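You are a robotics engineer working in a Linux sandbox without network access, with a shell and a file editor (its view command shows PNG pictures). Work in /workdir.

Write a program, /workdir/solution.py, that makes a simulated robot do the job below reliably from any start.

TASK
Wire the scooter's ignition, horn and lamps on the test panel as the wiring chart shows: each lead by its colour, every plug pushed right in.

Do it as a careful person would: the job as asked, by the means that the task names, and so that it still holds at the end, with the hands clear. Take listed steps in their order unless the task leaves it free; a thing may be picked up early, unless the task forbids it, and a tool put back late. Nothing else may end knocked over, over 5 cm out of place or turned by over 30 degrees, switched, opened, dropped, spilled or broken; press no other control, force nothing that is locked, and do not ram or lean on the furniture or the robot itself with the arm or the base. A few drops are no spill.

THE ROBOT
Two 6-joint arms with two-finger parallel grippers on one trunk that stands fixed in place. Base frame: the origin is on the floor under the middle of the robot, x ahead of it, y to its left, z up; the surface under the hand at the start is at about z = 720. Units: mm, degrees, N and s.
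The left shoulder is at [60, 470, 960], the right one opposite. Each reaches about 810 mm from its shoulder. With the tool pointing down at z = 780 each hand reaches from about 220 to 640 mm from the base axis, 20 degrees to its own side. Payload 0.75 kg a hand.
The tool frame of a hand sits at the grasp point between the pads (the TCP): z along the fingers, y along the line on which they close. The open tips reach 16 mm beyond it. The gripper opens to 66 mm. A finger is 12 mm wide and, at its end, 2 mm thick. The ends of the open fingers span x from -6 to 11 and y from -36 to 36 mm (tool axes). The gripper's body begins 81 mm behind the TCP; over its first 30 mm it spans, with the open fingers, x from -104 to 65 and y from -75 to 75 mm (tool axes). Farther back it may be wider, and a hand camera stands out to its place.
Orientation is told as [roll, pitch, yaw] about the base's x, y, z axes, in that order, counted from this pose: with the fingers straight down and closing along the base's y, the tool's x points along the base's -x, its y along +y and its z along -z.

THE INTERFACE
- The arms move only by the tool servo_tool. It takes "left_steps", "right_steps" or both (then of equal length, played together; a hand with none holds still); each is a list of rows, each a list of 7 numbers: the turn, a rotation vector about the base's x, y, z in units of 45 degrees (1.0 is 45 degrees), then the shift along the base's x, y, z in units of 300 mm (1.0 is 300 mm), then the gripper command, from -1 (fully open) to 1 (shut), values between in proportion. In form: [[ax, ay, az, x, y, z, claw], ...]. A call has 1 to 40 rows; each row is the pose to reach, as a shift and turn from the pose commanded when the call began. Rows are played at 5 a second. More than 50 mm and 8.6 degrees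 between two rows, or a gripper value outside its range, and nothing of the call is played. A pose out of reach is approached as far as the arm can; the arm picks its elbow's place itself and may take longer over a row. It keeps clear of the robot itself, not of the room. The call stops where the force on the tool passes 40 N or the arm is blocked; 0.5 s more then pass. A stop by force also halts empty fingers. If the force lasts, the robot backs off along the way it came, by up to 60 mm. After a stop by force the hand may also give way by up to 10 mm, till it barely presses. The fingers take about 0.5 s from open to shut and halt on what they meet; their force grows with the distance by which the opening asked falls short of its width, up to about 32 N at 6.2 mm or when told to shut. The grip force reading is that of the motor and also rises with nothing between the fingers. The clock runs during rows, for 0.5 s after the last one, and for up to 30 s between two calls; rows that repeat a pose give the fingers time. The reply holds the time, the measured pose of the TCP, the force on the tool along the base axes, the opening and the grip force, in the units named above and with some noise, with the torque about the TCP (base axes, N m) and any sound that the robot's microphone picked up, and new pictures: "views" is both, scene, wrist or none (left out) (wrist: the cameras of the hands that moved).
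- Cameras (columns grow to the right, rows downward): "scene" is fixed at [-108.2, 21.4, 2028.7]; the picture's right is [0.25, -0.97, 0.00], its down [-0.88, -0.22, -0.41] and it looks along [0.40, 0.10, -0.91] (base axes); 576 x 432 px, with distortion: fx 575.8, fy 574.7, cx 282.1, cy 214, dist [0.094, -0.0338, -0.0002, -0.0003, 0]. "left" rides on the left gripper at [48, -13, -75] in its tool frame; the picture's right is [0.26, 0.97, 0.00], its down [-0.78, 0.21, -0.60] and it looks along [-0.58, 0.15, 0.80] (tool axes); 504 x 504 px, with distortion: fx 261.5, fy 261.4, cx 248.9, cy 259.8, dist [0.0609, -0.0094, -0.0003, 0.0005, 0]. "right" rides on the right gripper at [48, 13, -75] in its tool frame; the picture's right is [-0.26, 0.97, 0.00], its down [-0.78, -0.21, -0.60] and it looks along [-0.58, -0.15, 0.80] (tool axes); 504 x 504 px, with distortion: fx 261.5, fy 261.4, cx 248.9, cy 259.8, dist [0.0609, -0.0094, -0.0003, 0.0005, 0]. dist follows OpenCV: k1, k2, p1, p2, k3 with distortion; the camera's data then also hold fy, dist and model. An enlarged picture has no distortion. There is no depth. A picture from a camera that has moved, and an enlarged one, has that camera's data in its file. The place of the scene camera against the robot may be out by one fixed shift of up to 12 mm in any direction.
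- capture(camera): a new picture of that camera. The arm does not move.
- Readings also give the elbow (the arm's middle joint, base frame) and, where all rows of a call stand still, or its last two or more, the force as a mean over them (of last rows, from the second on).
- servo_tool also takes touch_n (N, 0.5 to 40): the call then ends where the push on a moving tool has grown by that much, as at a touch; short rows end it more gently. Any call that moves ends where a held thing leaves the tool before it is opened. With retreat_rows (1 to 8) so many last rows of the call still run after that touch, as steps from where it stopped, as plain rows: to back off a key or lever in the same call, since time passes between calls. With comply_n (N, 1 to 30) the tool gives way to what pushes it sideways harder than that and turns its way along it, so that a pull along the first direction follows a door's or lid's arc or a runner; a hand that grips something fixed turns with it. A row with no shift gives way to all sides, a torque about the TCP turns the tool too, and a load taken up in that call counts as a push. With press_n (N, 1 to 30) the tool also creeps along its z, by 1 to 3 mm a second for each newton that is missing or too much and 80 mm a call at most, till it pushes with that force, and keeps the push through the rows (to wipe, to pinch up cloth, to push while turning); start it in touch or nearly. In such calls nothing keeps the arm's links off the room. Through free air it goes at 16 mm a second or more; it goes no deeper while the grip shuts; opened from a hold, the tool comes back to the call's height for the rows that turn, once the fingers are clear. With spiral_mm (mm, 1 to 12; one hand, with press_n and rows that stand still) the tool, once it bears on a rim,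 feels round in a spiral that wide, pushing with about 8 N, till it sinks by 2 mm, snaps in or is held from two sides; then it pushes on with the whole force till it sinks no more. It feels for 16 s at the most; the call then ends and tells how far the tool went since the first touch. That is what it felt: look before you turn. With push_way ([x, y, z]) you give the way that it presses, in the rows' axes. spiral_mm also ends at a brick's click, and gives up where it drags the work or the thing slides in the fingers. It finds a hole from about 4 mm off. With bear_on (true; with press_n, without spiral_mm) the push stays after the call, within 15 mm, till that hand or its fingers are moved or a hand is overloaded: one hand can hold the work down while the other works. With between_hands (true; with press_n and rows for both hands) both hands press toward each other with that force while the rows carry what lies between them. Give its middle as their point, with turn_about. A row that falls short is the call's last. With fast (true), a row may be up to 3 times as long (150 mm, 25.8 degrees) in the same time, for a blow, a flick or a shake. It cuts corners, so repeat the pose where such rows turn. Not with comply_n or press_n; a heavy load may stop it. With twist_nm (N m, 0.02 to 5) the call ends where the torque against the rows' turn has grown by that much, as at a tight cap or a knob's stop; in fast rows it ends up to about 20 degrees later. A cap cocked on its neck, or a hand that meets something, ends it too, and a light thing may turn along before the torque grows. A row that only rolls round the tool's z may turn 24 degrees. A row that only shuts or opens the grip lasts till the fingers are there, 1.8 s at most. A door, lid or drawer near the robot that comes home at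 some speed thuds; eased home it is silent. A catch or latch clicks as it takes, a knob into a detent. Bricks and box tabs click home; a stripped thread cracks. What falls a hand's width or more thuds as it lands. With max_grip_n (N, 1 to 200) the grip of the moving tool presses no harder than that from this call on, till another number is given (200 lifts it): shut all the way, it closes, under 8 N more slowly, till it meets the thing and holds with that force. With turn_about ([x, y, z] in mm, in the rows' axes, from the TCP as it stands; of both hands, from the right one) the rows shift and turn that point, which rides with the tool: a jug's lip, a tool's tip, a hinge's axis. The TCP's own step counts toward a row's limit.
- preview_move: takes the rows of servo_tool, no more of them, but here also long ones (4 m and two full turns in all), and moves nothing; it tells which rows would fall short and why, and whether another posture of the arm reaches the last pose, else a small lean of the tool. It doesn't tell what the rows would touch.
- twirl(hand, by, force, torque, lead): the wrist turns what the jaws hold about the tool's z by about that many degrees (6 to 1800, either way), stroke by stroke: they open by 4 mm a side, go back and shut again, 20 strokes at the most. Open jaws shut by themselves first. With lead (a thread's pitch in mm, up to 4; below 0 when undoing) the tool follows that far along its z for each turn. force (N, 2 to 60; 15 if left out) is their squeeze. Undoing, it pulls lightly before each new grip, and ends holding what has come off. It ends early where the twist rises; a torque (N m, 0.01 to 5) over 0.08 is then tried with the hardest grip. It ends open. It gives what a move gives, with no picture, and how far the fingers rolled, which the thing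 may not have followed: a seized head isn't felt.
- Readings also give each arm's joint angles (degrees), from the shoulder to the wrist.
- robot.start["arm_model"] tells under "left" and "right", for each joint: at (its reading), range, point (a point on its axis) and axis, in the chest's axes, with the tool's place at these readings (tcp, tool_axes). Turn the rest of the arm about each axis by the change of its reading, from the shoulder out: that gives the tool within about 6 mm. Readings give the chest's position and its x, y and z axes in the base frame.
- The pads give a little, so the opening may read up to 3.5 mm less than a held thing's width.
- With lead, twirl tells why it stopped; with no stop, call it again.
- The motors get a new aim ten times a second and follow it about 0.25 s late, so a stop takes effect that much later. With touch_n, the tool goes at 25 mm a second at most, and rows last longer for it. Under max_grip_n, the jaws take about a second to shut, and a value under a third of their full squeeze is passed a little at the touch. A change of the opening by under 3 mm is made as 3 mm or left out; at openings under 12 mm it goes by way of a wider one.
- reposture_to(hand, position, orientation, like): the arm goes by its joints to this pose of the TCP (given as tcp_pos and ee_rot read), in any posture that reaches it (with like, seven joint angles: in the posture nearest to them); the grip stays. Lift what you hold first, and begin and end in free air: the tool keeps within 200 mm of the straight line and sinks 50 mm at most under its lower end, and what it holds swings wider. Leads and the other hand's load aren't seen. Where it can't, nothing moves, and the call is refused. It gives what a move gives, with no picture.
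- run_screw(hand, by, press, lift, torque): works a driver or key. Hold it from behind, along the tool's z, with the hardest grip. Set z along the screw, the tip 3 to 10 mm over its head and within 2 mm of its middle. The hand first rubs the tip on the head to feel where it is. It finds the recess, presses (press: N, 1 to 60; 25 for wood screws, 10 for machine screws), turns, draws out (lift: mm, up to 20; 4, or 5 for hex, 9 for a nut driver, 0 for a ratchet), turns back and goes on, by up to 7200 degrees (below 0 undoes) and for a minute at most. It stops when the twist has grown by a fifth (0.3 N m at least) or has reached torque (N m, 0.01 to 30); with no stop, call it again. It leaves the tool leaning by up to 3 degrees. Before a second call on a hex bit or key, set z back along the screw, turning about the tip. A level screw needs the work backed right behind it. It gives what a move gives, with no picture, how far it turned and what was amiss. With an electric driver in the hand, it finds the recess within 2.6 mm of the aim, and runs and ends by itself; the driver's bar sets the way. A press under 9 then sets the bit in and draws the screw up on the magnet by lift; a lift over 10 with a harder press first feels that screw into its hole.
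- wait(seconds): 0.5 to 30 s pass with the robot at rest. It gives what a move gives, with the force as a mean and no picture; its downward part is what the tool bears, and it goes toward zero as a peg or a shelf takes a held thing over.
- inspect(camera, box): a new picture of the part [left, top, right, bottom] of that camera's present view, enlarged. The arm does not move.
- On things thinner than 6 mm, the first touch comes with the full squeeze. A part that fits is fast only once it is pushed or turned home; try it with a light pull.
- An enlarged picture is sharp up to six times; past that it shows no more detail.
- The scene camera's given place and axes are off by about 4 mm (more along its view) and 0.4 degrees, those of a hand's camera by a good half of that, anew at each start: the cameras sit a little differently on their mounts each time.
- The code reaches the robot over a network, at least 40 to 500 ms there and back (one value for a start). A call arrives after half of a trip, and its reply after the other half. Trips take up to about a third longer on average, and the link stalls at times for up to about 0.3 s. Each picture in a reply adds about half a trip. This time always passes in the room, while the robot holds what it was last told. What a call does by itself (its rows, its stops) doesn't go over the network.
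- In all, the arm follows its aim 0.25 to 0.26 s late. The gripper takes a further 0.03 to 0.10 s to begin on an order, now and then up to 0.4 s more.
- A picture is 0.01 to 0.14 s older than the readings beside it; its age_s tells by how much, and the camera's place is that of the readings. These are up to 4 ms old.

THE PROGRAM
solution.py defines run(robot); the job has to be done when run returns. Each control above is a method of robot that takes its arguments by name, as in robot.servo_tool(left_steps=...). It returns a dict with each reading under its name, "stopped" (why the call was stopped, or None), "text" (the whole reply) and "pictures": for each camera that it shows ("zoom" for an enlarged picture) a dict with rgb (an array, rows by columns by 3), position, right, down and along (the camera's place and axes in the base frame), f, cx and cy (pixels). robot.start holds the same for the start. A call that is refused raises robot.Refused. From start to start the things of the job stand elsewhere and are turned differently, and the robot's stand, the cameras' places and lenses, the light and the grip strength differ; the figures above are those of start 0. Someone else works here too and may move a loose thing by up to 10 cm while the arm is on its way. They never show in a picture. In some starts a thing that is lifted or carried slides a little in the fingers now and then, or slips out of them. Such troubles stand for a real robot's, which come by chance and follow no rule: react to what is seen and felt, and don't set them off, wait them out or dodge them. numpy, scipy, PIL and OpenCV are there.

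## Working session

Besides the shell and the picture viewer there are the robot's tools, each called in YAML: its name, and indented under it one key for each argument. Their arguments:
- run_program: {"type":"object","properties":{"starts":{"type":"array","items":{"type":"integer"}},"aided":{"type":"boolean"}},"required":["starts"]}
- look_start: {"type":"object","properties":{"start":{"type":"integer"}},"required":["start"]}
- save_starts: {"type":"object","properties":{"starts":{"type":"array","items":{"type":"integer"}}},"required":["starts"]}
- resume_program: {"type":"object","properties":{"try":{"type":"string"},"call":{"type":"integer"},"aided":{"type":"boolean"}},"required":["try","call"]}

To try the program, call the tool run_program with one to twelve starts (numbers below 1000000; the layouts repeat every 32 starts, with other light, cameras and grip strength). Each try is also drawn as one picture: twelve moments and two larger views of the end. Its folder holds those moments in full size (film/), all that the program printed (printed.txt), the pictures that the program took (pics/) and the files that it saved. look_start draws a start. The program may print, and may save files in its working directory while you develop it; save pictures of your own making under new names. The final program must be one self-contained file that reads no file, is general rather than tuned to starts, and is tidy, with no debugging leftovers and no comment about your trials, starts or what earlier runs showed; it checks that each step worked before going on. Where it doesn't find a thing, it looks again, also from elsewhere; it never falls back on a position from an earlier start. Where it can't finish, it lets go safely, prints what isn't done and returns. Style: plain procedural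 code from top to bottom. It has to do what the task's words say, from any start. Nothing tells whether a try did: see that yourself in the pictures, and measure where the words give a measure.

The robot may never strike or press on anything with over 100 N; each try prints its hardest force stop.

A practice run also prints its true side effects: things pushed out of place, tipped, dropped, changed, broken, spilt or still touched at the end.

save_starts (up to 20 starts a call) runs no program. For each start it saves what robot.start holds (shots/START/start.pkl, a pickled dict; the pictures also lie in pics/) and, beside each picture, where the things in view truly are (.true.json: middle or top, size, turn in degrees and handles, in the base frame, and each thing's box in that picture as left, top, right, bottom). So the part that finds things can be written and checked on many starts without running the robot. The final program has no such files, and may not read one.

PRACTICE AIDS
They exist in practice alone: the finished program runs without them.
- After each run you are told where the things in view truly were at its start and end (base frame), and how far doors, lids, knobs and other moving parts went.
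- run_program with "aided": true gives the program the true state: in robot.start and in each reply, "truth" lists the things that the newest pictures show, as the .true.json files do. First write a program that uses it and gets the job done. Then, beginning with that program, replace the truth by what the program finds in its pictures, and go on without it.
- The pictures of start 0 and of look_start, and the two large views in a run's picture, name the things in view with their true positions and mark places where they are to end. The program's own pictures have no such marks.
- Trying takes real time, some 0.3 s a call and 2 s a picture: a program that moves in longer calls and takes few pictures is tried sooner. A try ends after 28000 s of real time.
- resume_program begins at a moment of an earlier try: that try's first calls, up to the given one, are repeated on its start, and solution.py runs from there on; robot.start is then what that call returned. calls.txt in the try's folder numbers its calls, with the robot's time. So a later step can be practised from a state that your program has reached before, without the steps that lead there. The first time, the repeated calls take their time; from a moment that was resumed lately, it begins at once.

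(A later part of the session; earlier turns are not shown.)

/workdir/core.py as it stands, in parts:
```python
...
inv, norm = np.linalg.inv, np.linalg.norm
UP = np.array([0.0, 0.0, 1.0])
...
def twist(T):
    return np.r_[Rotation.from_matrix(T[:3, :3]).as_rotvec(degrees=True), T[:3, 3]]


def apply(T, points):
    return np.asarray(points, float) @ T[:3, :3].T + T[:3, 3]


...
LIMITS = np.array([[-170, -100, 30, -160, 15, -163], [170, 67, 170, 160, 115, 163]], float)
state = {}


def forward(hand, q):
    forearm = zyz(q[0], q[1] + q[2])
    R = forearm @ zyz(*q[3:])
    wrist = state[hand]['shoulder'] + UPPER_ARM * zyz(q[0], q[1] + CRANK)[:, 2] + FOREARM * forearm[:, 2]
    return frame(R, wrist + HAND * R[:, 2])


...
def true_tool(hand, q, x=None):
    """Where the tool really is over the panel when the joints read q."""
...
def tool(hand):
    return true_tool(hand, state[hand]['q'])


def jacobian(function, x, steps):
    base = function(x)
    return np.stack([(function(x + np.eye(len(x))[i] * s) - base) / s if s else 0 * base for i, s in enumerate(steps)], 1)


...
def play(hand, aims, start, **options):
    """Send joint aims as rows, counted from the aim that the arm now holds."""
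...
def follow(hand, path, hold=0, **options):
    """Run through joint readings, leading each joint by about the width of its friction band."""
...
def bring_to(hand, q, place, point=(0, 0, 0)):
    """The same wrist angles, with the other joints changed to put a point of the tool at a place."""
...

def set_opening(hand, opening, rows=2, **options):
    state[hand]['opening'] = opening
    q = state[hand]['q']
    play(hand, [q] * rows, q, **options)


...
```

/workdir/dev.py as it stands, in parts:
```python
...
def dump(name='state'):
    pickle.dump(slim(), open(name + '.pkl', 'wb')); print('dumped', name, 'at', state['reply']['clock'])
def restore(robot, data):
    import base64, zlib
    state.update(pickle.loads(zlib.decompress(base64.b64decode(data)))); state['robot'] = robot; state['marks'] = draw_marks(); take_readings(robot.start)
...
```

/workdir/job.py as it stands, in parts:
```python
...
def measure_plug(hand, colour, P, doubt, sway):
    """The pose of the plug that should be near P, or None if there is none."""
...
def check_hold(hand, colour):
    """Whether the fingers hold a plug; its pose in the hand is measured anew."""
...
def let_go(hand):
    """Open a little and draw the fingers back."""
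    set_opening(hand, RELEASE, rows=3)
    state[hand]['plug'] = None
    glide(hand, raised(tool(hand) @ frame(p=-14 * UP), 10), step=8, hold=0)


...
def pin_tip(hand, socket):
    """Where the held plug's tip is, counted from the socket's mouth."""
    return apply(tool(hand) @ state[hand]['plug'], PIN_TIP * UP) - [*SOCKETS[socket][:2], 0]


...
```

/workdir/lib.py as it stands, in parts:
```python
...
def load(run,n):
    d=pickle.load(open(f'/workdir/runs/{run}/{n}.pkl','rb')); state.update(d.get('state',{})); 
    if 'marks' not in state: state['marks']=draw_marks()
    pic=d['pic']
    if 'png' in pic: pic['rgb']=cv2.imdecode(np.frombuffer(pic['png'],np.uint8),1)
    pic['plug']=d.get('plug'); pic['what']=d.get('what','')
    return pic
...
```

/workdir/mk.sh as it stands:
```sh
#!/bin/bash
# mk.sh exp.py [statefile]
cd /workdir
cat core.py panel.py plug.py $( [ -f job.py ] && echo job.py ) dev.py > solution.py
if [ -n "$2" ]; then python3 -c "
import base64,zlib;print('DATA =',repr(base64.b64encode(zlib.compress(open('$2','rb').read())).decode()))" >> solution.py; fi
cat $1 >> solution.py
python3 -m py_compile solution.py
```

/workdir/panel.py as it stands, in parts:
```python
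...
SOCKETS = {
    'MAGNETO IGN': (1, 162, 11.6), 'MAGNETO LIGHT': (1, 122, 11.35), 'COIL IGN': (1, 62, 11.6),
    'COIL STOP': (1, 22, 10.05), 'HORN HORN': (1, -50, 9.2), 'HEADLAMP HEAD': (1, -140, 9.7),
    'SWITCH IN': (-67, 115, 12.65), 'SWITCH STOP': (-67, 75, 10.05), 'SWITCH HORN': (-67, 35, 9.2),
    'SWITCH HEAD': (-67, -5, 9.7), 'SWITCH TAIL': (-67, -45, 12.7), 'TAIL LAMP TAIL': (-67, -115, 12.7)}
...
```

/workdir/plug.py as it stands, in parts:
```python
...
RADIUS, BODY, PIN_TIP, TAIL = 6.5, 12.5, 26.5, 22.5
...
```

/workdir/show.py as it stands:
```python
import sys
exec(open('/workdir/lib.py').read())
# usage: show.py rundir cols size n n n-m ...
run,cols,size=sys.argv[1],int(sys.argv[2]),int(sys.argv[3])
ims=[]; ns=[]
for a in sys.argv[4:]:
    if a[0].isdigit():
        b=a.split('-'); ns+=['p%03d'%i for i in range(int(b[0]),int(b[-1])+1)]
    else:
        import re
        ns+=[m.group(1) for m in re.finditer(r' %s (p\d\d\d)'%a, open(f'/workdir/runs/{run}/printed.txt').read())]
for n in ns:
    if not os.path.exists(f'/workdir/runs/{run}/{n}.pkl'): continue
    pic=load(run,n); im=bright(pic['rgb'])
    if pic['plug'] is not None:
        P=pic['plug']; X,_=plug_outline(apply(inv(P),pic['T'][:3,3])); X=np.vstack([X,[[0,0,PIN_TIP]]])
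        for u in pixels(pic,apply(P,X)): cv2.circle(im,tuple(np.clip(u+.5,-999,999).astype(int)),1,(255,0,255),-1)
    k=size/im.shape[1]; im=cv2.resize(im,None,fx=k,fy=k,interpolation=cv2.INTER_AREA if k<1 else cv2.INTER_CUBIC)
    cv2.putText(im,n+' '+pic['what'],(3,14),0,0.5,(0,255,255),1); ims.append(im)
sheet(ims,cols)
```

```bash
cd /workdir; cat > log.sh <<'EOF'
#!/bin/bash
# log.sh run [pattern] [width]
grep -E "${2:-RESULT|pushed|lay down|depth|grasp|insertion}" runs/$1/printed.txt | sed -e 's/ it sank and bears again.*/ SANK/' -e 's/the force on the tool passed its limit.*/FORCE/' -e 's/  */ /g' | cut -c1-${3:-130}
EOF
chmod +x log.sh; ./log.sh 019_start2 "." 200 | sed -n '16,42p'; echo; ./log.sh 019_start7 "RESULT|pushed|lay down|grasp" 110
```

```text
 73.1 l overlook p013 [80.0 255.0 -36.0] 0 | 90 252 140 q -14 41 56 1 84 0 g 65.9 
 73.1 l plug p014 red 1.00 0.83 [62.3 253.1 -28.4] [0.00 -1.00 -0.01] | 90 252 140 q -14 41 56 1 84 0 g 65.9 
 73.1 l plug p015 red 1.00 0.79 [110.1 253.2 -27.7] [0.01 -1.00 -0.02] | 90 252 140 q -14 41 56 1 84 0 g 65.9 
 73.1 l options ((-9.46, left, 0), (-9.52, left, 1), (inf, right, 0), (inf, right, 1)) | 90 252 140 q -14 41 56 1 84 0 g 65.9 
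 73.1 l grasp 4.70 (32, 50, 7, 0) | 90 252 140 q -14 41 56 1 84 0 g 65.9 
 85.9 l plug p016 red 1.00 0.80 [110.3 253.4 -27.4] [0.00 -1.00 -0.06] | 104 266 24 q 1 49 73 -43 61 -64 g 32.1 
 89.1 l plug p017 red 1.00 0.82 [110.1 253.3 -27.1] [0.00 -1.00 -0.07] | 104 265 -13 q 0 54 72 -44 59 -61 g 32.1 
 92.2 l down [-0.11 0.21 -0.07 0.49 -0.58 -0.19] | 110 263 -17 q 0 55 71 -44 58 -61 g 32.1 
 95.6 l plug p018 red 0.95 0.82 [110.3 252.9 1.6] [-0.01 -1.00 0.00] | 109 262 13 q 0 51 72 -43 60 -63 g 12.4 
 95.6 l held True [1.0 0.2 14.5] 54.29 | 109 262 13 q 0 51 72 -43 60 -63 g 12.4 
 95.6 l insertion 0.00 25 | 109 262 13 q 0 51 72 -43 60 -63 g 12.4 
 102.6 l plug p019 red 0.41 0.74 [6.9 163.6 55.8] [-0.02 -0.00 -1.00] | -4 159 65 q -46 32 108 78 52 -128 g 12.4 
 102.6 l held True [0.7 0.1 15.2] 55.02 | -4 159 65 q -46 32 108 78 52 -128 g 12.4 
 106.0 l over p020 5 | -12 158 43 q -47 36 108 80 53 -134 g 12.4 
 106.0 l plug p021 red 0.41 0.73 [-1.1 162.6 33.8] [0.00 0.02 -1.00] | -12 158 43 q -47 36 108 80 53 -134 g 12.4 
 106.0 l held True [0.8 0.2 14.8] 54.34 | -12 158 43 q -47 36 108 80 53 -134 g 12.4 
 118.3 l enter [-2.0 1.1 7.3] [-0.8 0.0 6.1] [-1.0 1.4 3.0] [0.8 -0.6 3.2] [1.7 -1.0 4.0] [1.3 -0.6 3.8] [-0.1 0.3 2.7] [-1.2 0.5 -1.2] [0.1 0.8 -3.5] | -9 157 32 q -47 38 107 81 54 -134 g 12.4 
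 135.7 l pushed [2.0 1.2 -11.1] () | -8 157 24 q -47 39 107 83 54 -136 g 12.7 
 135.7 l plug p022 red 0.75 0.69 [2.7 162.0 16.1] [-0.03 0.02 -1.00] | -8 157 24 q -47 39 106 82 54 -135 g 12.7 
 135.7 l held True [0.2 0.3 14.4] 56.73 | -8 157 24 q -47 39 106 82 54 -135 g 12.7 
 135.7 l depth [0.9 0.5 -10.4] | -8 157 24 q -47 39 106 82 54 -135 g 12.7 
 154.7 l pushed [1.1 1.0 -11.4] () | -8 157 23 q -47 40 107 83 54 -136 g 12.7 
 154.7 l plug p023 red 0.79 0.69 [2.8 161.9 15.4] [-0.03 0.01 -1.00] | -8 157 24 q -47 40 107 83 54 -136 g 12.7 
 154.7 l held True [0.1 0.3 14.3] 56.94 | -8 157 24 q -47 40 107 83 54 -136 g 12.7 
 154.7 l depth [1.0 0.3 -11.1] | -8 157 24 q -47 40 107 83 54 -136 g 12.7 
 158.7 l plug p024 red 0.50 0.71 [-2.3 162.3 15.9] [0.05 0.03 -1.00] | -12 157 25 q -47 38 107 80 53 -134 g 12.7 
 158.7 l held True [0.3 -0.0 14.2] 50.49 | -12 157 25 q -47 38 107 80 53 -134 g 12.7 

 69.7 l grasp 4.44 (32, 50, 7, 0) | 90 251 138 q -11 26 82 2 72 1 g 65.9 
 109.6 l pushed [2.1 1.3 -17.1] (heard: snap) | -6 157 18 q -50 34 121 83 54 -147 g 12.2 SANK
RESULT red MAGNETO IGN True
 120.6 l grasp 4.18 (32, 50, 7, 0) | 71 249 147 q -12 23 86 1 72 1 g 65.9 
 134.6 l grasp 18.03 (24, 90, 0, 1.40) | 21 221 33 q -22 21 117 22 30 152 g 32.0 
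 148.0 l lay down 4.29 ([-150.0 80.0 -27.5], [0.00 -1.00 0.00]) | 34 221 13 q -16 31 102 1 48 148 g 12.6 
 173.4 l grasp 14.06 (32, 80, 0, 0) | -144 71 157 q -49 5 111 1 66 2 g 65.9 
 192.6 l lay down 3.21 ([-150.0 120.0 -27.5], [0.00 1.00 0.00]) | -148 86 11 q -44 22 121 -11 41 -56 g 12.6 
 211.6 l grasp 7.45 (24, 58, -7, 1.40) | -142 111 153 q -45 -1 118 3 62 1 g 65.9 
 247.4 l pushed [1.3 0.3 -14.7] (heard: snap) | -10 59 21 q -60 40 113 90 57 -146 g 12.2 SANK
RESULT red COIL IGN True
 257.9 l grasp 1.33 (32, 50, 0, 0) | 8 251 146 q -13 12 103 1 65 1 g 65.9 
 313.2 l pushed [1.8 0.3 -15.1] (heard: snap) | -7 119 20 q -52 33 123 95 49 -149 g 12.6 SANK
RESULT yellow MAGNETO LIGHT True
 323.9 l grasp 2.61 (32, 50, 12, 0) | 28 247 151 q -13 15 98 1 68 1 g 65.5 
 364.7 l pushed [1.1 0.3 -10.5] () | -73 108 28 q -62 34 114 60 64 -141 g 12.6 SANK
 383.8 l pushed [0.7 0.4 -11.1] () | -73 108 27 q -62 35 114 60 64 -142 g 12.6 
 403.5 l pushed [0.6 -0.5 -9.9] () | -74 107 29 q -62 34 114 60 64 -140 g 12.6 SANK
 422.7 l pushed [0.6 0.2 -10.4] () | -73 108 28 q -62 34 114 60 64 -141 g 12.6 
 444.1 l pushed [1.4 0.3 -10.9] () | -73 108 27 q -62 35 114 60 65 -142 g 12.6 SANK
 463.1 l pushed [0.4 0.3 -11.3] () | -73 108 27 q -63 35 113 60 65 -143 g 12.6 
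 485.8 l pushed [0.7 -0.7 -10.5] () | -73 107 28 q -63 35 114 60 65 -141 g 12.6 SANK
 504.8 l pushed [0.7 0.1 -11.0] () | -73 107 27 q -63 35 113 60 65 -142 g 12.6 
 528.5 l pushed [0.7 -0.4 -10.7] () | -74 107 27 q -63 35 114 61 65 -142 g 12.6 SANK
 547.6 l pushed [0.6 0.1 -11.2] () | -73 108 26 q -63 35 113 61 65 -143 g 12.6 
 567.9 l lay down 2.57 ([-150.0 40.0 -27.5], [0.00 -1.00 -0.00]) | -72 107 47 q -61 28 117 59 60 -134 g 12.6 
 589.0 l grasp 2.27 (32, 58, 0, 0) | -146 35 149 q -54 10 105 1 66 3 g 65.9 
 629.3 l pushed [0.8 1.0 -13.9] (heard: snap) | -75 105 18 q -65 47 103 60 82 -151 g 12.6 SANK
RESULT yellow SWITCH IN True
 639.8 l grasp 1.30 (32, 50, 0, 0) | -83 248 147 q -17 -3 122 1 62 0 g 65.5 
 678.0 l pushed [0.7 -0.2 -14.1] (heard: snap) | -74 68 22 q -65 39 105 57 68 -140 g 12.2 SANK
RESULT white SWITCH STOP True
 688.1 l grasp 2.86 (32, 58, 36, 0) | -61 247 156 q -16 0 117 1 64 1 g 65.9 
 730.0 l pushed [1.3 0.7 -11.3] () | -8 19 23 q -62 42 104 84 58 -138 g 12.2 SANK
 748.7 l pushed [1.9 0.4 -13.4] () | -8 19 21 q -62 43 103 84 59 -139 g 12.2 
RESULT white COIL STOP True
 762.5 r grasp 3.97 (32, 50, 0, 0) | 47 -277 129 q 38 30 79 1 57 -2 g 65.9 
 892.8 r lay down 3.73 ([-150.0 -200.0 -27.5], [-0.50 0.87 -0.00]) | 21 -68 65 q 62 51 67 -61 33 85 g 12.6 
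 908.8 r grasp 21.28 (21, 80, 12, 2.90) | -51 -143 192 q 55 23 82 2 45 -2 g 65.5 
 932.1 r lay down 4.01 ([-150.0 -200.0 -27.5], [-0.50 0.87 0.00]) | 112 -220 14 q 38 57 52 2 56 -131 g 12.6 
 957.0 r grasp 6.11 (24, 50, -7, 1.40) | -143 -191 151 q 60 27 79 1 76 -2 g 65.9 
1097.2 r lay down 3.63 ([-150.0 -200.0 -27.5], [-0.50 0.87 0.00]) | -9 -56 69 q 65 50 69 -60 34 82 g 12.6 
1123.8 l grasp 17.12 (32, 90, 7, 0) | -35 58 32 q -63 38 108 72 62 -111 g 29.2 
1141.5 l lay down 3.11 ([-150.0 -0.0 -27.5], [0.00 1.00 0.00]) | -44 -125 22 q -54 47 70 -4 52 -5 g 12.6 
1157.1 l grasp 3.29 (32, 58, 0, 0) | -144 -10 150 q -57 16 97 2 68 1 g 65.5 
1174.8 l lay down 1.68 ([-150.0 40.0 -27.5], [0.00 1.00 0.00]) | -149 -9 9 q -63 47 78 13 84 20 g 12.6 
1190.3 l grasp 4.61 (32, 58, 0, 0) | -144 28 154 q -54 10 104 2 66 0 g 65.9 
1229.1 l pushed [1.6 0.7 -15.1] (heard: snap) | -8 -53 19 q -66 51 85 75 63 -129 g 12.6 SANK
RESULT green HORN HORN True
1239.7 l grasp 11.19 (21, 58, -12, 2.90) | -44 -63 168 q -51 24 81 1 61 1 g 65.9 
1289.3 l pushed [1.2 1.0 -14.6] (heard: snap) | -75 25 21 q -69 55 82 55 91 -141 g 12.6 SANK
RESULT green SWITCH HORN True
1298.9 r grasp 2.36 (32, 58, 0, 0) | 6 -248 133 q 43 38 64 1 79 -1 g 65.9 
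1338.9 r pushed [2.5 2.3 -10.2] () | -7 -141 26 q 63 47 94 -106 38 134 g 12.6 SANK
1358.2 r pushed [1.1 1.0 -11.4] () | -6 -141 24 q 64 48 93 -106 41 135 g 12.6 
1397.2 r pushed [3.5 2.5 -10.5] () | -8 -142 26 q 62 45 95 -106 34 131 g 12.6 
1408.1 r pushed [-1.5 0.2 -14.6] (heard: snap) | -8 -142 22 q 63 46 95 -105 35 131 g 12.6 SANK
RESULT blue HEADLAMP HEAD True
1418.2 r grasp 8.07 (32, 58, -36, 0) | 28 -247 152 q 41 40 57 1 83 -1 g 65.9 
1543.3 r lay down 5.63 ([-150.0 -40.0 -27.5], [0.00 1.00 -0.00]) | -29 -57 142 q 68 40 77 -71 36 83 g 12.2 
1565.0 r grasp 18.10 (32, 120, 0, 0) | -49 -86 129 q 58 47 50 1 68 10 g 65.9 FORCE
1596.9 l grasp 19.94 (24, 105, 7, 1.40) | -115 15 71 q -74 50 82 53 101 -113 g 65.9 
1612.8 l lay down 5.85 ([-150.0 -160.0 -27.5], [-0.26 0.97 0.00]) | -45 -76 31 q -58 51 60 17 77 -147 g 12.6 
1638.0 r grasp 7.75 (21, 50, -12, 2.90) | -144 -155 143 q 63 33 70 1 78 -1 g 65.9 
1689.0 r pushed [2.5 3.4 -12.0] () | -76 -11 24 q 70 54 73 -82 24 99 g 12.2 SANK
1709.0 r pushed [1.6 2.5 -11.5] () | -75 -11 22 q 70 54 75 -92 23 109 g 12.6 
RESULT blue SWITCH HEAD False
1847.6 r grasp 3.22 (32, 50, 0, 0) | -85 -248 140 q 51 24 86 1 70 -2 g 65.9 
1902.0 r pushed [-0.5 2.3 -14.9] (heard: snap) | -66 -124 23 q 45 44 94 87 37 -124 g 12.6 SANK
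RESULT purple TAIL LAMP TAIL True
1912.4 r grasp 9.41 (32, 50, -24, 0) | -62 -245 151 q 49 26 80 0 74 -2 g 65.5 
1960.9 r pushed [1.5 3.0 -15.2] (heard: snap) | -75 -50 21 q 70 49 85 -99 27 118 g 12.6 SANK
RESULT purple SWITCH TAIL True
{'MAGNETO IGN': 'red', 'COIL IGN': 'red', 'MAGNETO LIGHT': 'yellow', 'SWITCH IN': 'yellow', 'SWITCH STOP': 'wh
```

View /workdir/runs/019_start7/film.png

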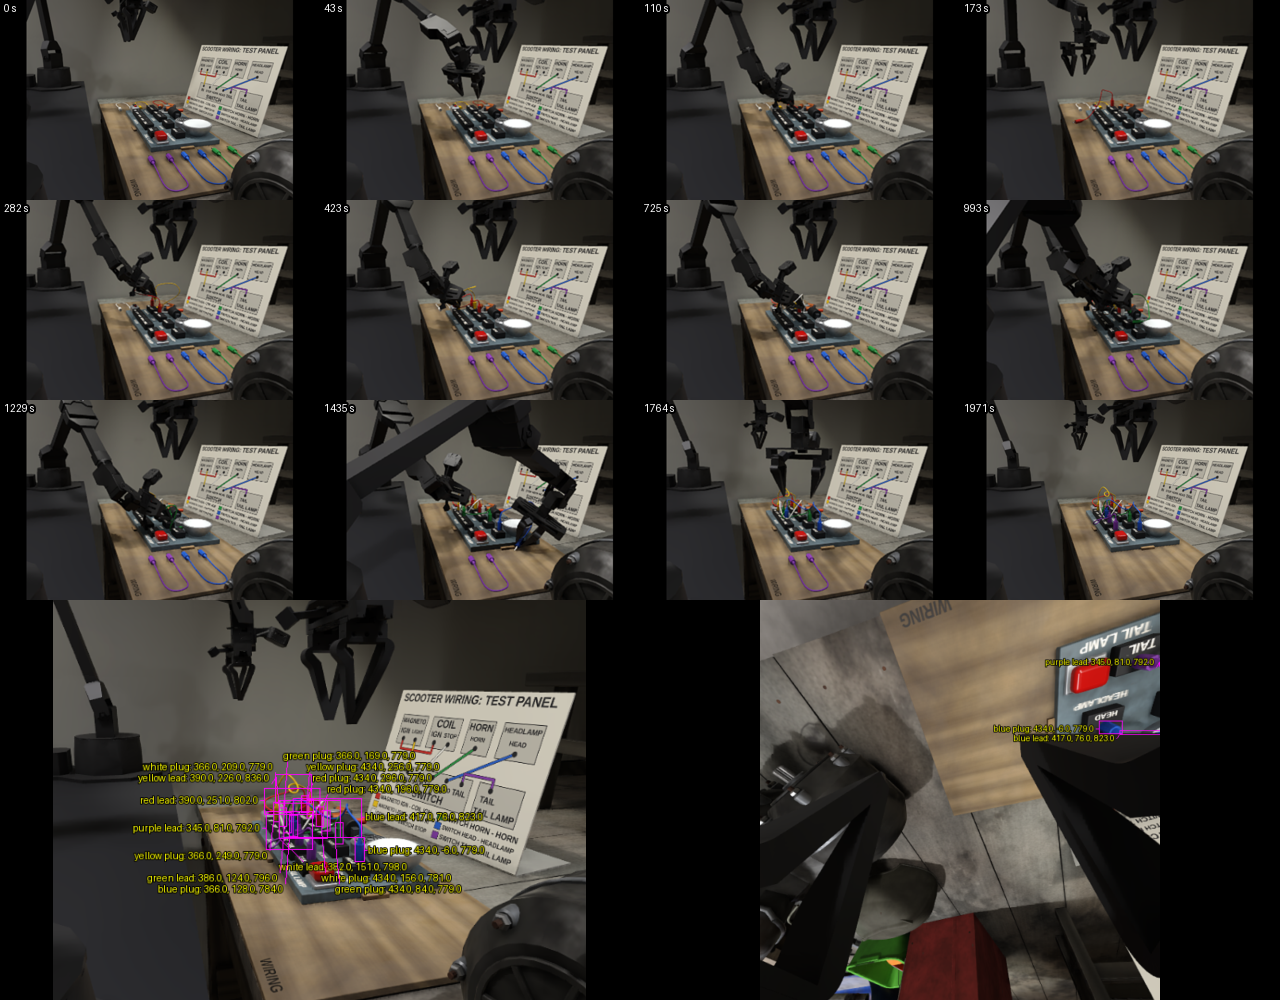

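```bash
cd /workdir && sed -n '36,62p' runs/019_start2/calls.txt | cut -c1-260; ls -l --time-style=full-iso runs/019_start7/*.pkl | awk '{print $7,$9}' | sed -n '1,400p' | grep -E "p0(01|12|13|20|30|40|50)|p[1-3][05]0|p400" ; ls -l --time-style=full-iso runs/019_start7 | head -5; ps aux --sort=-%cpu | head -5 | cut -c1-150
```

```text
36 94.0 s servo_tool
37 95.6 s servo_tool
38 96.0 s inspect
39 102.6 s servo_tool
40 102.9 s inspect
41 106.0 s servo_tool
42 106.3 s inspect
43 106.9 s inspect
44 109.6 s servo_tool
45 110.8 s servo_tool
46 112.1 s servo_tool
47 113.3 s servo_tool
48 114.6 s servo_tool
49 115.8 s servo_tool
50 117.0 s servo_tool
51 118.3 s servo_tool
52 135.7 s servo_tool
53 136.0 s inspect
54 154.7 s servo_tool
55 155.0 s inspect
56 158.7 s servo_tool
57 159.0 s inspect
58 162.1 s servo_tool
59 162.4 s inspect
60 165.6 s servo_tool
61 165.9 s inspect
62 166.5 s inspect
23:29:49.596539924 runs/019_start7/p001.pkl
23:30:37.570884108 runs/019_start7/p012.pkl
23:30:40.594305741 runs/019_start7/p013.pkl
23:31:24.002698019 runs/019_start7/p020.pkl
23:33:04.154984023 runs/019_start7/p030.pkl
23:34:29.380220841 runs/019_start7/p040.pkl
23:35:47.100972231 runs/019_start7/p050.pkl
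23:48:51.067566617 runs/019_start7/p100.pkl
23:58:19.520904776 runs/019_start7/p150.pkl
00:13:14.767117236 runs/019_start7/p200.pkl
00:24:10.217614080 runs/019_start7/p250.pkl
00:34:06.234727645 runs/019_start7/p300.pkl
00:40:47.332424552 runs/019_start7/p350.pkl
total 160708
-rw-r--r-- 1 agent agent   37594 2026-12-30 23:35:32.089595474 +0000 COIL_IGN.pkl
-rw-r--r-- 1 agent agent   37656 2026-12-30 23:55:18.808257581 +0000 COIL_STOP.pkl
-rw-r--r-- 1 agent agent   37704 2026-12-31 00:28:26.177953177 +0000 HEADLAMP_HEAD.pkl
-rw-r--r-- 1 agent agent   37670 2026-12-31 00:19:59.222504045 +0000 HORN_HORN.pkl
USER       PID %CPU %MEM    VSZ   RSS TTY      STAT START   TIME COMMAND
root      3808  0.2  0.0      0     0 ?        I    00:40   0:01 [kdamond.0]
root         1  0.2  0.3  65300 13180 ?        S<Ll Dec30   0:40 /process_api --firecracker-init --addr 0.0.0.0:2024 --max-ws-buffer-size 32768 --bloc
root      2214  0.0  0.0      0     0 ?        I    Dec30   0:02 [kworker/1:0-cgroup_pidlist_destroy]
```

```bash
cd /workdir && cat > st.py <<'EOF'
import pickle,sys
d=pickle.load(open(f'/workdir/runs/{sys.argv[1]}/{sys.argv[2]}.pkl','rb'))
pickle.dump(d.get('state',d),open('/workdir/tmp/st.pkl','wb'))
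EOF
python3 st.py 019_start2 p021
cat > e14.py <<'EOF'
def run(robot):
    restore(robot, DATA); h='left'; arm=state[h]; s='MAGNETO IGN'
    print(pin_tip(h,s), arm['force'])
    for force in (8, 14, 18, 22, 26, 30, 30):
        play(h, [arm['q']] * 8, arm['q'], press_n=force, push_way=[0, 0, -1])
        r=state['reply']
        print(force, r['clock'], pin_tip(h,s), arm['force'], r['left_ft_torque'], r['stopped'], [l for l in r['text'].split('\n') if 'heard' in l or 'press' in l or 'push' in l])
    check_hold(h,'red'); print(pin_tip(h,s))
    print(r['text'])
EOF
./mk.sh e14.py tmp/st.pkl
```

```text
(no output)
```

resume_program:
  try: "runs/019_start2"
  call: 51

```text
start 2: the program crashed; ended at 135 s after 7 calls; force stops 2, the hardest at 40 N; side effects: el panel is still touched; el red b is still touched; picture: runs/020_start2/film.png
truly, at the start (base frame, mm): red lead middle [576.0, 426.0, 735.0]; red plug middle [553.0, 342.0, 739.0], turned 1.0 degrees; red plug middle [601.0, 343.0, 739.0], turned 1.0 degrees; yellow lead middle [487.0, 425.0, 735.0]; yellow plug middle [463.0, 342.0, 739.0], turned 1.0 degrees; yellow plug middle [511.0, 342.0, 739.0], turned 1.0 degrees; white lead middle [396.0, 425.0, 735.0]; white plug middle [373.0, 341.0, 739.0], turned 1.0 degrees; white plug middle [421.0, 341.0, 739.0], turned 1.0 degrees; green lead middle [583.0, -242.0, 735.0]; green plug middle [557.0, -159.0, 739.0], turned 1.0 degrees; green plug middle [605.0, -158.0, 739.0], turned 1.0 degrees; blue lead middle [493.0, -243.0, 735.0]; blue plug middle [467.0, -159.0, 739.0], turned 1.0 degrees; blue plug middle [515.0, -159.0, 739.0], turned 1.0 degrees; purple lead middle [402.0, -244.0, 735.0]
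truly, at the end (base frame, mm): red lead middle [467.0, 306.0, 817.0]; red plug middle [524.0, 315.0, 742.0], turned -110.0 degrees; red plug middle [495.0, 252.0, 783.0], turned -149.0 degrees; yellow lead middle [487.0, 425.0, 735.0]; yellow plug middle [463.0, 341.0, 739.0], turned -179.0 degrees; yellow plug middle [512.0, 342.0, 739.0], turned 1.0 degrees; white lead middle [396.0, 425.0, 735.0]; white plug middle [373.0, 341.0, 739.0], turned -180.0 degrees; white plug middle [421.0, 341.0, 739.0], turned 180.0 degrees; green lead middle [583.0, -242.0, 735.0]; green plug middle [557.0, -159.0, 739.0], turned 1.0 degrees; green plug middle [605.0, -158.0, 739.0], turned 1.0 degrees; blue lead middle [493.0, -243.0, 735.0]; blue plug middle [467.0, -160.0, 739.0], turned 1.0 degrees; blue plug middle [515.0, -159.0, 739.0], turned 1.0 degrees; purple lead middle [402.0, -244.0, 735.0]
[ 0.19  0.63 -3.82] [-2.6  2.6  3.6]
8 120.7 [ 0.82  0.94 -8.69] [-5.9  4.2  9.1] [0.04, 0.13, 0.01] None []
14 123.2 [ 2.35  0.92 -9.79] [-8.7  5.2 14.7] [0.18, 0.03, 0.01] None []
18 125.6 [ 2.93  0.97 -9.94] [-10.3   5.   18.1] [0.19, 0.02, 0.05] None []
22 128.0 [  3.61   1.22 -10.3 ] [-14.1   8.3  23.8] [0.21, 0.07, 0.11] None []
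26 130.5 [  5.07   2.17 -14.16] [-15.6  10.5  26.5] [0.23, 0.07, 0.09] None []
30 133.4 [  5.99   2.56 -19.39] [-4.   0.7  4.7] [-0.1, -0.03, -0.04] stopped in row 8 (left hand): the force on the tool passed its limit at 40 N (the readings are from after the stop); the commanded pose is now the measured one []
30 135.3 [  7.75   2.63 -19.07] [-2.8  0.1  3.6] [-0.04, 0.01, -0.03] stopped in row 6 (left hand): the force on the tool passed its limit at 40 N (the readings are from after the stop); the commanded pose is now the measured one []
Traceback (most recent call last):
  File "solution.py", line 1144, in run
    check_hold(h,'red'); print(pin_tip(h,s))
    ~~~~~~~~~~^^^^^^^^^
  File "solution.py", line 905, in check_hold
    P = measure_plug(hand, colour, tool(hand) @ arm['plug'], 3, 0.2)
  File "solution.py", line 789, in measure_plug
    pic = close_up(hand, P[:3, 3], 30 + 2 * doubt)
  File "solution.py", line 779, in close_up
    pic = dict(state['robot'].start['pictures'][hand], T=T)
               ~~~~~~~~~~~~~~~~~~~~~~~~~~~~~~~~^^^^^^
KeyError: 'left'
```

```bash
cd /workdir && python3 - <<'EOF'
c=open('core.py').read()
c=c.replace('''def set_opening(''','''def yielding(hand, q, point, force):
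    """How far the joints' aims must lie beyond q for a point of the tool to push with this force."""
    A = jacobian(lambda v: apply(true_tool(hand, v), point), q, [0.01] * 6)
    return SOFTNESS * np.degrees(A.T @ force) / 1000


def set_opening(''')
c=c.replace('''state = {}
''','''SOFTNESS = np.array([0.76, 0.115, 0.25, 0.76, 0.45, 0.8])  # degrees per N m
state = {}
''')
open('core.py','w').write(c)
j=open('job.py').read()
j=j.replace("pic = dict(state['robot'].start['pictures'][hand], T=T)","pic = dict(f=262, cx=252, cy=252, T=T)")
open('job.py','w').write(j)
EOF
python3 -c "
import pickle
for s in range(0,32,4):
    d=pickle.load(open(f'/workdir/shots/{s}/start.pkl','rb'))
    print([(round(p['f']),round(p['cx']),round(p['cy'])) for k,p in d['pictures'].items()])
"
cat > e14.py <<'EOF'
def run(robot):
    restore(robot, DATA); h='left'; arm=state[h]; s='MAGNETO IGN'
    print(pin_tip(h,s), arm['force'])
    tip = apply(arm['plug'], PIN_TIP*UP)
    ref = bring_to(h, arm['q'], [*SOCKETS[s][:2], -11], tip)
    aim = arm['q'] + arm['slack']
    for force in (4, 8, 12, 16, 19, 22, 25, 28, 31, 0):
        new = ref + yielding(h, ref, tip, -force*UP)
        play(h, [new]*3, aim); aim = new
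        r=state['reply']
        print(force, r['clock'], pin_tip(h,s), arm['force'], r['left_ft_torque'], r['stopped'], [l for l in r['text'].split('\n') if 'heard' in l], arm['q']-ref)
        if r['stopped']: break
    check_hold(h,'red'); print(pin_tip(h,s))
EOF
./mk.sh e14.py tmp/st.pkl
```

```text
[(576, 282, 214), (262, 249, 260), (262, 249, 260)]
[(450, 282, 214), (262, 249, 260), (262, 249, 260)]
[(576, 282, 214), (262, 249, 260), (262, 249, 260)]
[(576, 282, 214), (262, 249, 260), (262, 249, 260)]
[(544, 282, 214), (262, 249, 260), (262, 249, 260)]
[(508, 282, 214), (262, 249, 260), (262, 249, 260)]
[(476, 282, 214), (262, 249, 260), (262, 249, 260)]
[(523, 282, 214), (262, 249, 260), (262, 249, 260)]
```

resume_program:
  try: "runs/019_start2"
  call: 51

```text
start 2: the program ran to its end; ended at 133 s after 11 calls; force stops 0; side effects: el red b is still touched; picture: runs/021_start2/film.png
truly, at the start (base frame, mm): red lead middle [576.0, 426.0, 735.0]; red plug middle [553.0, 342.0, 739.0], turned 1.0 degrees; red plug middle [601.0, 343.0, 739.0], turned 1.0 degrees; yellow lead middle [487.0, 425.0, 735.0]; yellow plug middle [463.0, 342.0, 739.0], turned 1.0 degrees; yellow plug middle [511.0, 342.0, 739.0], turned 1.0 degrees; white lead middle [396.0, 425.0, 735.0]; white plug middle [373.0, 341.0, 739.0], turned 1.0 degrees; white plug middle [421.0, 341.0, 739.0], turned 1.0 degrees; green lead middle [583.0, -242.0, 735.0]; green plug middle [557.0, -159.0, 739.0], turned 1.0 degrees; green plug middle [605.0, -158.0, 739.0], turned 1.0 degrees; blue lead middle [493.0, -243.0, 735.0]; blue plug middle [467.0, -159.0, 739.0], turned 1.0 degrees; blue plug middle [515.0, -159.0, 739.0], turned 1.0 degrees; purple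 lead middle [402.0, -244.0, 735.0]
truly, at the end (base frame, mm): red lead middle [463.0, 305.0, 816.0]; red plug middle [524.0, 315.0, 743.0], turned -111.0 degrees; red plug middle [492.0, 253.0, 784.0], turned -144.0 degrees; yellow lead middle [486.0, 425.0, 735.0]; yellow plug middle [463.0, 342.0, 739.0], turned 172.0 degrees; yellow plug middle [511.0, 342.0, 739.0], turned 1.0 degrees; white lead middle [396.0, 425.0, 735.0]; white plug middle [373.0, 341.0, 739.0], turned 1.0 degrees; white plug middle [421.0, 341.0, 739.0], turned 1.0 degrees; green lead middle [583.0, -242.0, 735.0]; green plug middle [557.0, -159.0, 739.0], turned 1.0 degrees; green plug middle [605.0, -158.0, 739.0], turned 1.0 degrees; blue lead middle [493.0, -243.0, 735.0]; blue plug middle [467.0, -159.0, 739.0], turned 1.0 degrees; blue plug middle [515.0, -159.0, 739.0], turned 1.0 degrees; purple lead middle [402.0, -244.0, 735.0]
[ 0.19  0.63 -3.82] [-2.6  2.6  3.6]
4 119.7 [ 0.24  0.75 -5.45] [-3.6  3.1  6.9] [0.16, -0.04, 0.02] None [] [ 0.13 -0.98  0.45 -0.2  -0.09  0.19]
8 121.2 [ 0.13  0.42 -7.86] [-0.8  1.8  8. ] [0.13, -0.08, 0.04] None [] [ 0.11 -0.59  0.25 -0.2  -0.13  0.2 ]
12 122.6 [-0.3   0.4  -8.92] [-0.2  2.5  8.2] [0.08, -0.15, 0.0] None [] [ 0.18 -0.6   0.28 -0.41 -0.41  0.03]
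16 124.0 [ -0.35   0.45 -10.27] [ 1.7 -0.5  9.7] [0.1, -0.13, 0.1] None [] [ 0.3  -0.53  0.26 -0.54 -0.72  0.04]
19 125.5 [ -0.38   0.44 -10.29] [ 0.6  1.5 11.8] [0.04, -0.14, -0.09] None [] [ 0.35 -0.58  0.19 -0.79 -0.84  0.44]
22 126.9 [ -0.36   0.47 -10.59] [ 1.3 -0.4 13.4] [0.04, -0.16, -0.05] None [] [ 0.36 -0.54  0.18 -0.8  -0.84  0.2 ]
25 128.4 [ -0.28   0.41 -10.89] [ 1.7 -0.9 15.8] [0.12, -0.31, -0.05] None [] [ 0.35 -0.44  0.05 -0.92 -0.75  0.29]
28 129.8 [ -0.34   0.4  -11.  ] [ 3.2 -1.2 17.3] [0.07, -0.32, 0.02] None [] [ 0.36 -0.47  0.14 -0.81 -0.83 -0.05]
31 131.2 [ -0.3   0.4 -11.1] [ 5.  -1.8 18. ] [0.06, -0.24, 0.05] None [] [ 0.37 -0.46  0.15 -0.81 -0.85 -0.34]
0 132.7 [ -0.57   0.07 -11.19] [-3.   2.3 -2.5] [-0.18, 0.12, -0.07] None [] [ 0.3  -0.43  0.12 -0.8  -0.81  0.13]
 132.7 l plug p001 red 0.68 0.72 [0.6 161.3 17.2] [0.05 0.05 -1.00] | -10 156 25 q -47 39 106 80 53 -134 g 12.4 
 132.7 l held  True [-0.4 0.0 13.8] 50.30 | -10 156 25 q -47 39 106 80 53 -134 g 12.4 
[ 0.78  0.66 -9.28]
```

```bash
cd /workdir && cat > e14.py <<'EOF'
def run(robot):
    restore(robot, DATA); h='left'; arm=state[h]; s='MAGNETO IGN'
    tip = apply(arm['plug'], PIN_TIP*UP)
    ref = bring_to(h, arm['q'], [*SOCKETS[s][:2], -11], tip)
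    aim = arm['q'] + arm['slack']
    for force in (12, 25, 31, 37, 42, 47, 52, 57, 0):
        new = ref + yielding(h, ref, tip, -force*UP)
        play(h, [new]*3, aim); aim = new
        r=state['reply']
        T0=forward(h,arm['q'])
        J=jacobian(lambda v: np.r_[np.radians(twist(forward(h,v)@inv(T0))[:3]), forward(h,v)[:3,3]/1000], arm['q'], [0.01]*6)*180/np.pi
        tau=-J.T@np.r_[r['left_ft_torque'], r['left_mean force'] if 0 else arm['force']]
        check_hold(h,'red')
        print(force, pin_tip(h,s), arm['force'], r['stopped'], [l for l in r['text'].split('\n') if 'heard' in l], aim-arm['q'], tau, r['left_grasp_force'])
        if r['stopped']: break
EOF
./mk.sh e14.py tmp/st.pkl
```

```text
(no output)
```

resume_program:
  try: "runs/019_start2"
  call: 51

```text
start 2: the program ran to its end; ended at 151 s after 18 calls; force stops 0; side effects: el red b is still touched; picture: runs/022_start2/film.png
truly, at the start (base frame, mm): red lead middle [576.0, 426.0, 735.0]; red plug middle [553.0, 342.0, 739.0], turned 1.0 degrees; red plug middle [601.0, 343.0, 739.0], turned 1.0 degrees; yellow lead middle [487.0, 425.0, 735.0]; yellow plug middle [463.0, 342.0, 739.0], turned 1.0 degrees; yellow plug middle [511.0, 342.0, 739.0], turned 1.0 degrees; white lead middle [396.0, 425.0, 735.0]; white plug middle [373.0, 341.0, 739.0], turned 1.0 degrees; white plug middle [421.0, 341.0, 739.0], turned 1.0 degrees; green lead middle [583.0, -242.0, 735.0]; green plug middle [557.0, -159.0, 739.0], turned 1.0 degrees; green plug middle [605.0, -158.0, 739.0], turned 1.0 degrees; blue lead middle [493.0, -243.0, 735.0]; blue plug middle [467.0, -159.0, 739.0], turned 1.0 degrees; blue plug middle [515.0, -159.0, 739.0], turned 1.0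 degrees; purple lead middle [402.0, -244.0, 735.0]
truly, at the end (base frame, mm): red lead middle [462.0, 306.0, 815.0]; red plug middle [523.0, 315.0, 742.0], turned -108.0 degrees; red plug middle [491.0, 253.0, 783.0], turned -147.0 degrees; yellow lead middle [486.0, 425.0, 735.0]; yellow plug middle [462.0, 342.0, 739.0], turned 1.0 degrees; yellow plug middle [511.0, 342.0, 739.0], turned 1.0 degrees; white lead middle [396.0, 425.0, 735.0]; white plug middle [373.0, 341.0, 739.0], turned 1.0 degrees; white plug middle [421.0, 341.0, 739.0], turned 0.0 degrees; green lead middle [583.0, -242.0, 735.0]; green plug middle [557.0, -159.0, 739.0], turned 2.0 degrees; green plug middle [605.0, -158.0, 739.0], turned -180.0 degrees; blue lead middle [493.0, -243.0, 735.0]; blue plug middle [467.0, -159.0, 739.0], turned 2.0 degrees; blue plug middle [515.0, -159.0, 739.0], turned -180.0 degrees; purple lead middle [402.0, -244.0, 735.0]
9.88 | -10 157 26 q -47 39 106 80 53 -134 g 12.4 
25 [ 1.18  1.18 -8.43] [ 4.2 -1.  14.9] None [] [-0.21  1.81  1.22 -1.12 -0.9   0.07] [-0.56  7.5   4.72 -1.97 -1.85  0.1 ] 33.0
 126.7 l plug p003 red 0.64 0.69 [0.8 162.3 16.9] [0.03 0.04 -1.00] | -10 157 25 q -47 39 106 80 53 -134 g 12.4 
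 126.7 l held  True [-0.5 0.1 14.0] 50.96 | -10 157 25 q -47 39 106 80 53 -134 g 12.4 
31 [ 0.71  1.38 -9.59] [ 5.7 -3.6 18.4] None [] [-0.35  2.14  1.47 -1.5  -0.83  0.2 ] [ 0.17  9.58  6.55 -2.59 -1.88  0.13] 32.9
 130.1 l plug p004 red 0.64 0.70 [0.4 162.2 16.8] [0.04 0.04 -1.00] | -10 157 25 q -47 39 106 80 53 -134 g 12.4 
 130.1 l held  True [-0.6 0.1 14.0] 50.77 | -10 157 25 q -47 39 106 80 53 -134 g 12.4 
37 [ 0.43  1.21 -9.61] [ 6.8 -3.1 20.7] None [] [-0.32  2.5   1.73 -1.92 -1.13  0.05] [-0.18 10.7   7.21 -3.03 -2.28  0.05] 33.1
 133.7 l plug p005 red 0.61 0.71 [0.0 162.2 16.2] [0.06 0.04 -1.00] | -10 157 24 q -47 39 107 80 52 -134 g 12.7 
 133.7 l held  True [-0.7 -0.1 13.6] 49.33 | -10 157 24 q -47 39 107 80 52 -134 g 12.7 
42 [  0.72   1.17 -10.22] [ 8.  -3.  23.6] None [] [-0.39  2.77  1.88 -2.3  -1.17  0.13] [-0.54 12.19  8.17 -3.35 -2.66  0.13] 33.2
 137.1 l plug p006 red 0.63 0.74 [0.2 162.2 16.3] [0.06 0.04 -1.00] | -10 157 23 q -46 39 107 80 52 -134 g 12.7 
 137.1 l held  True [-1.4 -0.0 13.4] 49.32 | -10 157 23 q -46 39 107 80 52 -134 g 12.7 
47 [  0.8    1.17 -10.13] [ 9.4 -4.7 24.4] None [] [-0.43  3.03  2.15 -2.61 -1.28 -0.24] [ 0.04 12.86  9.1  -3.87 -2.49 -0.03] 32.8
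 141.1 l plug p007 red 0.71 0.66 [0.4 162.9 16.2] [0.05 0.03 -1.00] | -11 157 22 q -46 39 107 80 52 -134 g 12.7 
 141.1 l held  True [-3.0 0.2 13.1] 49.74 | -11 157 22 q -46 39 107 80 52 -134 g 12.7 
52 [  0.62   1.67 -10.25] [10.5 -4.9 24.8] None [] [-0.54  3.29  2.35 -2.8  -1.1  -0.21] [-0.18 13.25  9.57 -3.96 -2.53  0.03] 33.0
 145.8 l plug p008 red 0.79 0.71 [-0.1 162.7 16.0] [0.06 0.03 -1.00] | -12 157 19 q -46 39 107 80 51 -134 g 12.7 
 145.8 l held  True [-5.3 0.0 12.1] 48.57 | -12 157 19 q -46 39 107 80 51 -134 g 12.7 
57 [  0.56   1.39 -10.44] [13.3 -6.  24.8] None [] [-0.6   3.49  2.42 -3.13 -0.79 -0.24] [-0.31 13.76 10.61 -4.32 -2.37  0.03] 33.6
 150.3 l plug p009 red 0.87 0.74 [-0.8 162.2 16.2] [0.05 0.02 -1.00] | -13 156 18 q -47 39 106 80 52 -134 g 12.7 
 150.3 l held  True [-6.1 0.1 12.0] 50.07 | -13 156 18 q -47 39 106 80 52 -134 g 12.7 
0 [ -0.44   0.69 -10.25] [ 1.1  0.1 -9. ] None [] [-0.11 -0.12 -0.37  0.92  1.23 -0.08] [-0.24 -3.95 -1.69  0.79  1.29  0.02] 33.6
```

```bash
cd /workdir && sed -i 's/^SOFTNESS = .*/SOFTNESS = np.array([0.5, 0.23, 0.235, 0.68, 0.46, 0.8])  # degrees per N m/' core.py && cat > e14.py <<'EOF'
def ramp(h, point, place, forces):
    arm=state[h]
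    ref = bring_to(h, arm['q'], place, point)
    aim = arm['q'] + arm['slack']
    for force in forces:
        new = ref + yielding(h, ref, point, -force*UP)
        play(h, [new]*3, aim); aim = new
        r=state['reply']
        print(force, apply(tool(h), point)-[1,162,0], arm['force'], arm['gap'], r['stopped'], [l for l in r['text'].split('\n') if 'heard' in l])
        if r['stopped']: break
    arm['slack'] = aim - arm['q']
def run(robot):
    restore(robot, DATA); h='left'; arm=state[h]; s='MAGNETO IGN'
    tip = apply(arm['plug'], PIN_TIP*UP)
    ramp(h, tip, [1,162,-10], (8, 12, 16, 0))
    check_hold(h,'red')
    P = tool(h) @ arm['plug']
    set_opening(h, 22, rows=3)
    corner = np.array([8.9, 0, 16])
    for i in range(2):
        follow(h, [bring_to(h, arm['q'], [1, 162, P[2,3]+BODY+2.5], corner)], hold=1)
        print(apply(tool(h), corner)-[1,162,0])
    measure_plug(h, 'red', P, 2, 0.1)
    set_opening(h, 0, rows=4)
    measure_plug(h, 'red', P, 2, 0.1)
    ramp(h, corner, [1,162,25], (8, 14, 18, 22, 26, 30, 0))
    measure_plug(h, 'red', P, 2, 0.1)
    let_go(h)
    measure_plug(h, 'red', P, 2, 0.1)
EOF
./mk.sh e14.py tmp/st.pkl
```

```text
(no output)
```

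resume_program:
  try: "runs/019_start2"
  call: 51

```text
start 2: the program ran to its end; ended at 156 s after 22 calls; force stops 0; side effects: none; picture: runs/023_start2/film.png
truly, at the start (base frame, mm): red lead middle [576.0, 426.0, 735.0]; red plug middle [553.0, 342.0, 739.0], turned 1.0 degrees; red plug middle [601.0, 343.0, 739.0], turned 1.0 degrees; yellow lead middle [487.0, 425.0, 735.0]; yellow plug middle [463.0, 342.0, 739.0], turned 1.0 degrees; yellow plug middle [511.0, 342.0, 739.0], turned 1.0 degrees; white lead middle [396.0, 425.0, 735.0]; white plug middle [373.0, 341.0, 739.0], turned 1.0 degrees; white plug middle [421.0, 341.0, 739.0], turned 1.0 degrees; green lead middle [583.0, -242.0, 735.0]; green plug middle [557.0, -159.0, 739.0], turned 1.0 degrees; green plug middle [605.0, -158.0, 739.0], turned 1.0 degrees; blue lead middle [493.0, -243.0, 735.0]; blue plug middle [467.0, -159.0, 739.0], turned 1.0 degrees; blue plug middle [515.0, -159.0, 739.0], turned 1.0 degrees; purple lead middle [402.0, -244.0, 735.0]
truly, at the end (base frame, mm): red lead middle [463.0, 306.0, 814.0]; red plug middle [524.0, 315.0, 742.0], turned -109.0 degrees; red plug middle [492.0, 253.0, 779.0], turned -143.0 degrees; yellow lead middle [487.0, 425.0, 735.0]; yellow plug middle [463.0, 342.0, 739.0], turned -180.0 degrees; yellow plug middle [511.0, 342.0, 739.0], turned 1.0 degrees; white lead middle [396.0, 425.0, 735.0]; white plug middle [373.0, 341.0, 739.0], turned 1.0 degrees; white plug middle [421.0, 341.0, 739.0], turned 1.0 degrees; green lead middle [583.0, -242.0, 735.0]; green plug middle [557.0, -159.0, 739.0], turned 1.0 degrees; green plug middle [605.0, -158.0, 739.0], turned 1.0 degrees; blue lead middle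 [493.0, -243.0, 735.0]; blue plug middle [467.0, -159.0, 739.0], turned 1.0 degrees; blue plug middle [515.0, -159.0, 739.0], turned 1.0 degrees; purple lead middle [402.0, -244.0, 735.0]
8 [-0.19  0.69 -8.86] [-0.4  1.8  7. ] 12.4 None []
12 [ -0.23   0.36 -10.22] [ 1.3  0.7 10.6] 12.4 None []
16 [ -0.28   0.61 -11.14] [ 0.3  2.1 13.8] 12.4 None []
0 [ -0.57   0.36 -11.15] [ 0.2  0.5 -2.9] 12.4 None []
 124.0 l plug p001 red 0.74 0.71 [0.7 161.2 17.8] [0.04 0.05 -1.00] | -10 156 25 q -47 39 106 80 53 -133 g 12.4 
 124.0 l held  True [-0.9 0.0 13.6] 50.94 | -10 156 25 q -47 39 106 80 53 -133 g 12.4 
[ 2.07 -1.56 34.35]
[ 0.83  1.05 33.23]
 131.6 l plug p002 red 0.99 0.74 [1.3 161.6 17.1] [-0.01 0.02 -1.00] | -6 160 50 q -46 35 107 80 53 -133 g 22.4 
 135.6 l plug p003 red 0.91 0.72 [0.9 162.9 17.2] [0.01 -0.03 -1.00] | -6 160 50 q -46 35 107 80 54 -133 g 5.9 
8 [ 1.69  1.71 32.76] [-2.7  3.4 17.4] 5.9 None []
14 [ 2.07  1.56 31.96] [-1.5  2.  19.7] 5.9 None []
18 [ 2.01  1.75 29.32] [ 0.3  0.3 21.2] 5.9 None ['heard: snap']
22 [ 1.58  2.   27.91] [ 1.9 -0.5 24.5] 5.9 None []
26 [ 1.58  2.   27.91] [ 1.2 -1.7 27.7] 5.9 None []
30 [ 1.7   2.05 27.92] [ 1.9 -0.8 31.6] 5.9 None []
0 [ 1.78  1.51 27.92] [ 0.  -0.7  3.2] 5.9 None []
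 149.0 l plug p004 red 0.89 0.70 [1.9 162.8 11.5] [-0.03 -0.02 -1.00] | -4 160 45 q -46 36 107 81 53 -133 g 5.9 
 155.2 l plug p005 red 0.98 0.79 [1.4 162.5 11.9] [-0.00 -0.01 -1.00] | -13 156 61 q -47 33 108 78 54 -131 g 25.9
```

```bash
cd /workdir && cat runs/023_start2/printed.txt | cut -c1-150 | head -8; python3 show.py 023_start2 5 330 1-5
```

```text
8 [-0.19  0.69 -8.86] [-0.4  1.8  7. ] 12.4 None []
12 [ -0.23   0.36 -10.22] [ 1.3  0.7 10.6] 12.4 None []
16 [ -0.28   0.61 -11.14] [ 0.3  2.1 13.8] 12.4 None []
0 [ -0.57   0.36 -11.15] [ 0.2  0.5 -2.9] 12.4 None []
 124.0 l plug p001 red 0.74 0.71 [0.7 161.2 17.8] [0.04 0.05 -1.00] | -10 156 25 q -47 39 106 80 53 -133 g 12.4 
 124.0 l held  True [-0.9 0.0 13.6] 50.94 | -10 156 25 q -47 39 106 80 53 -133 g 12.4 
[ 2.07 -1.56 34.35]
[ 0.83  1.05 33.23]
```

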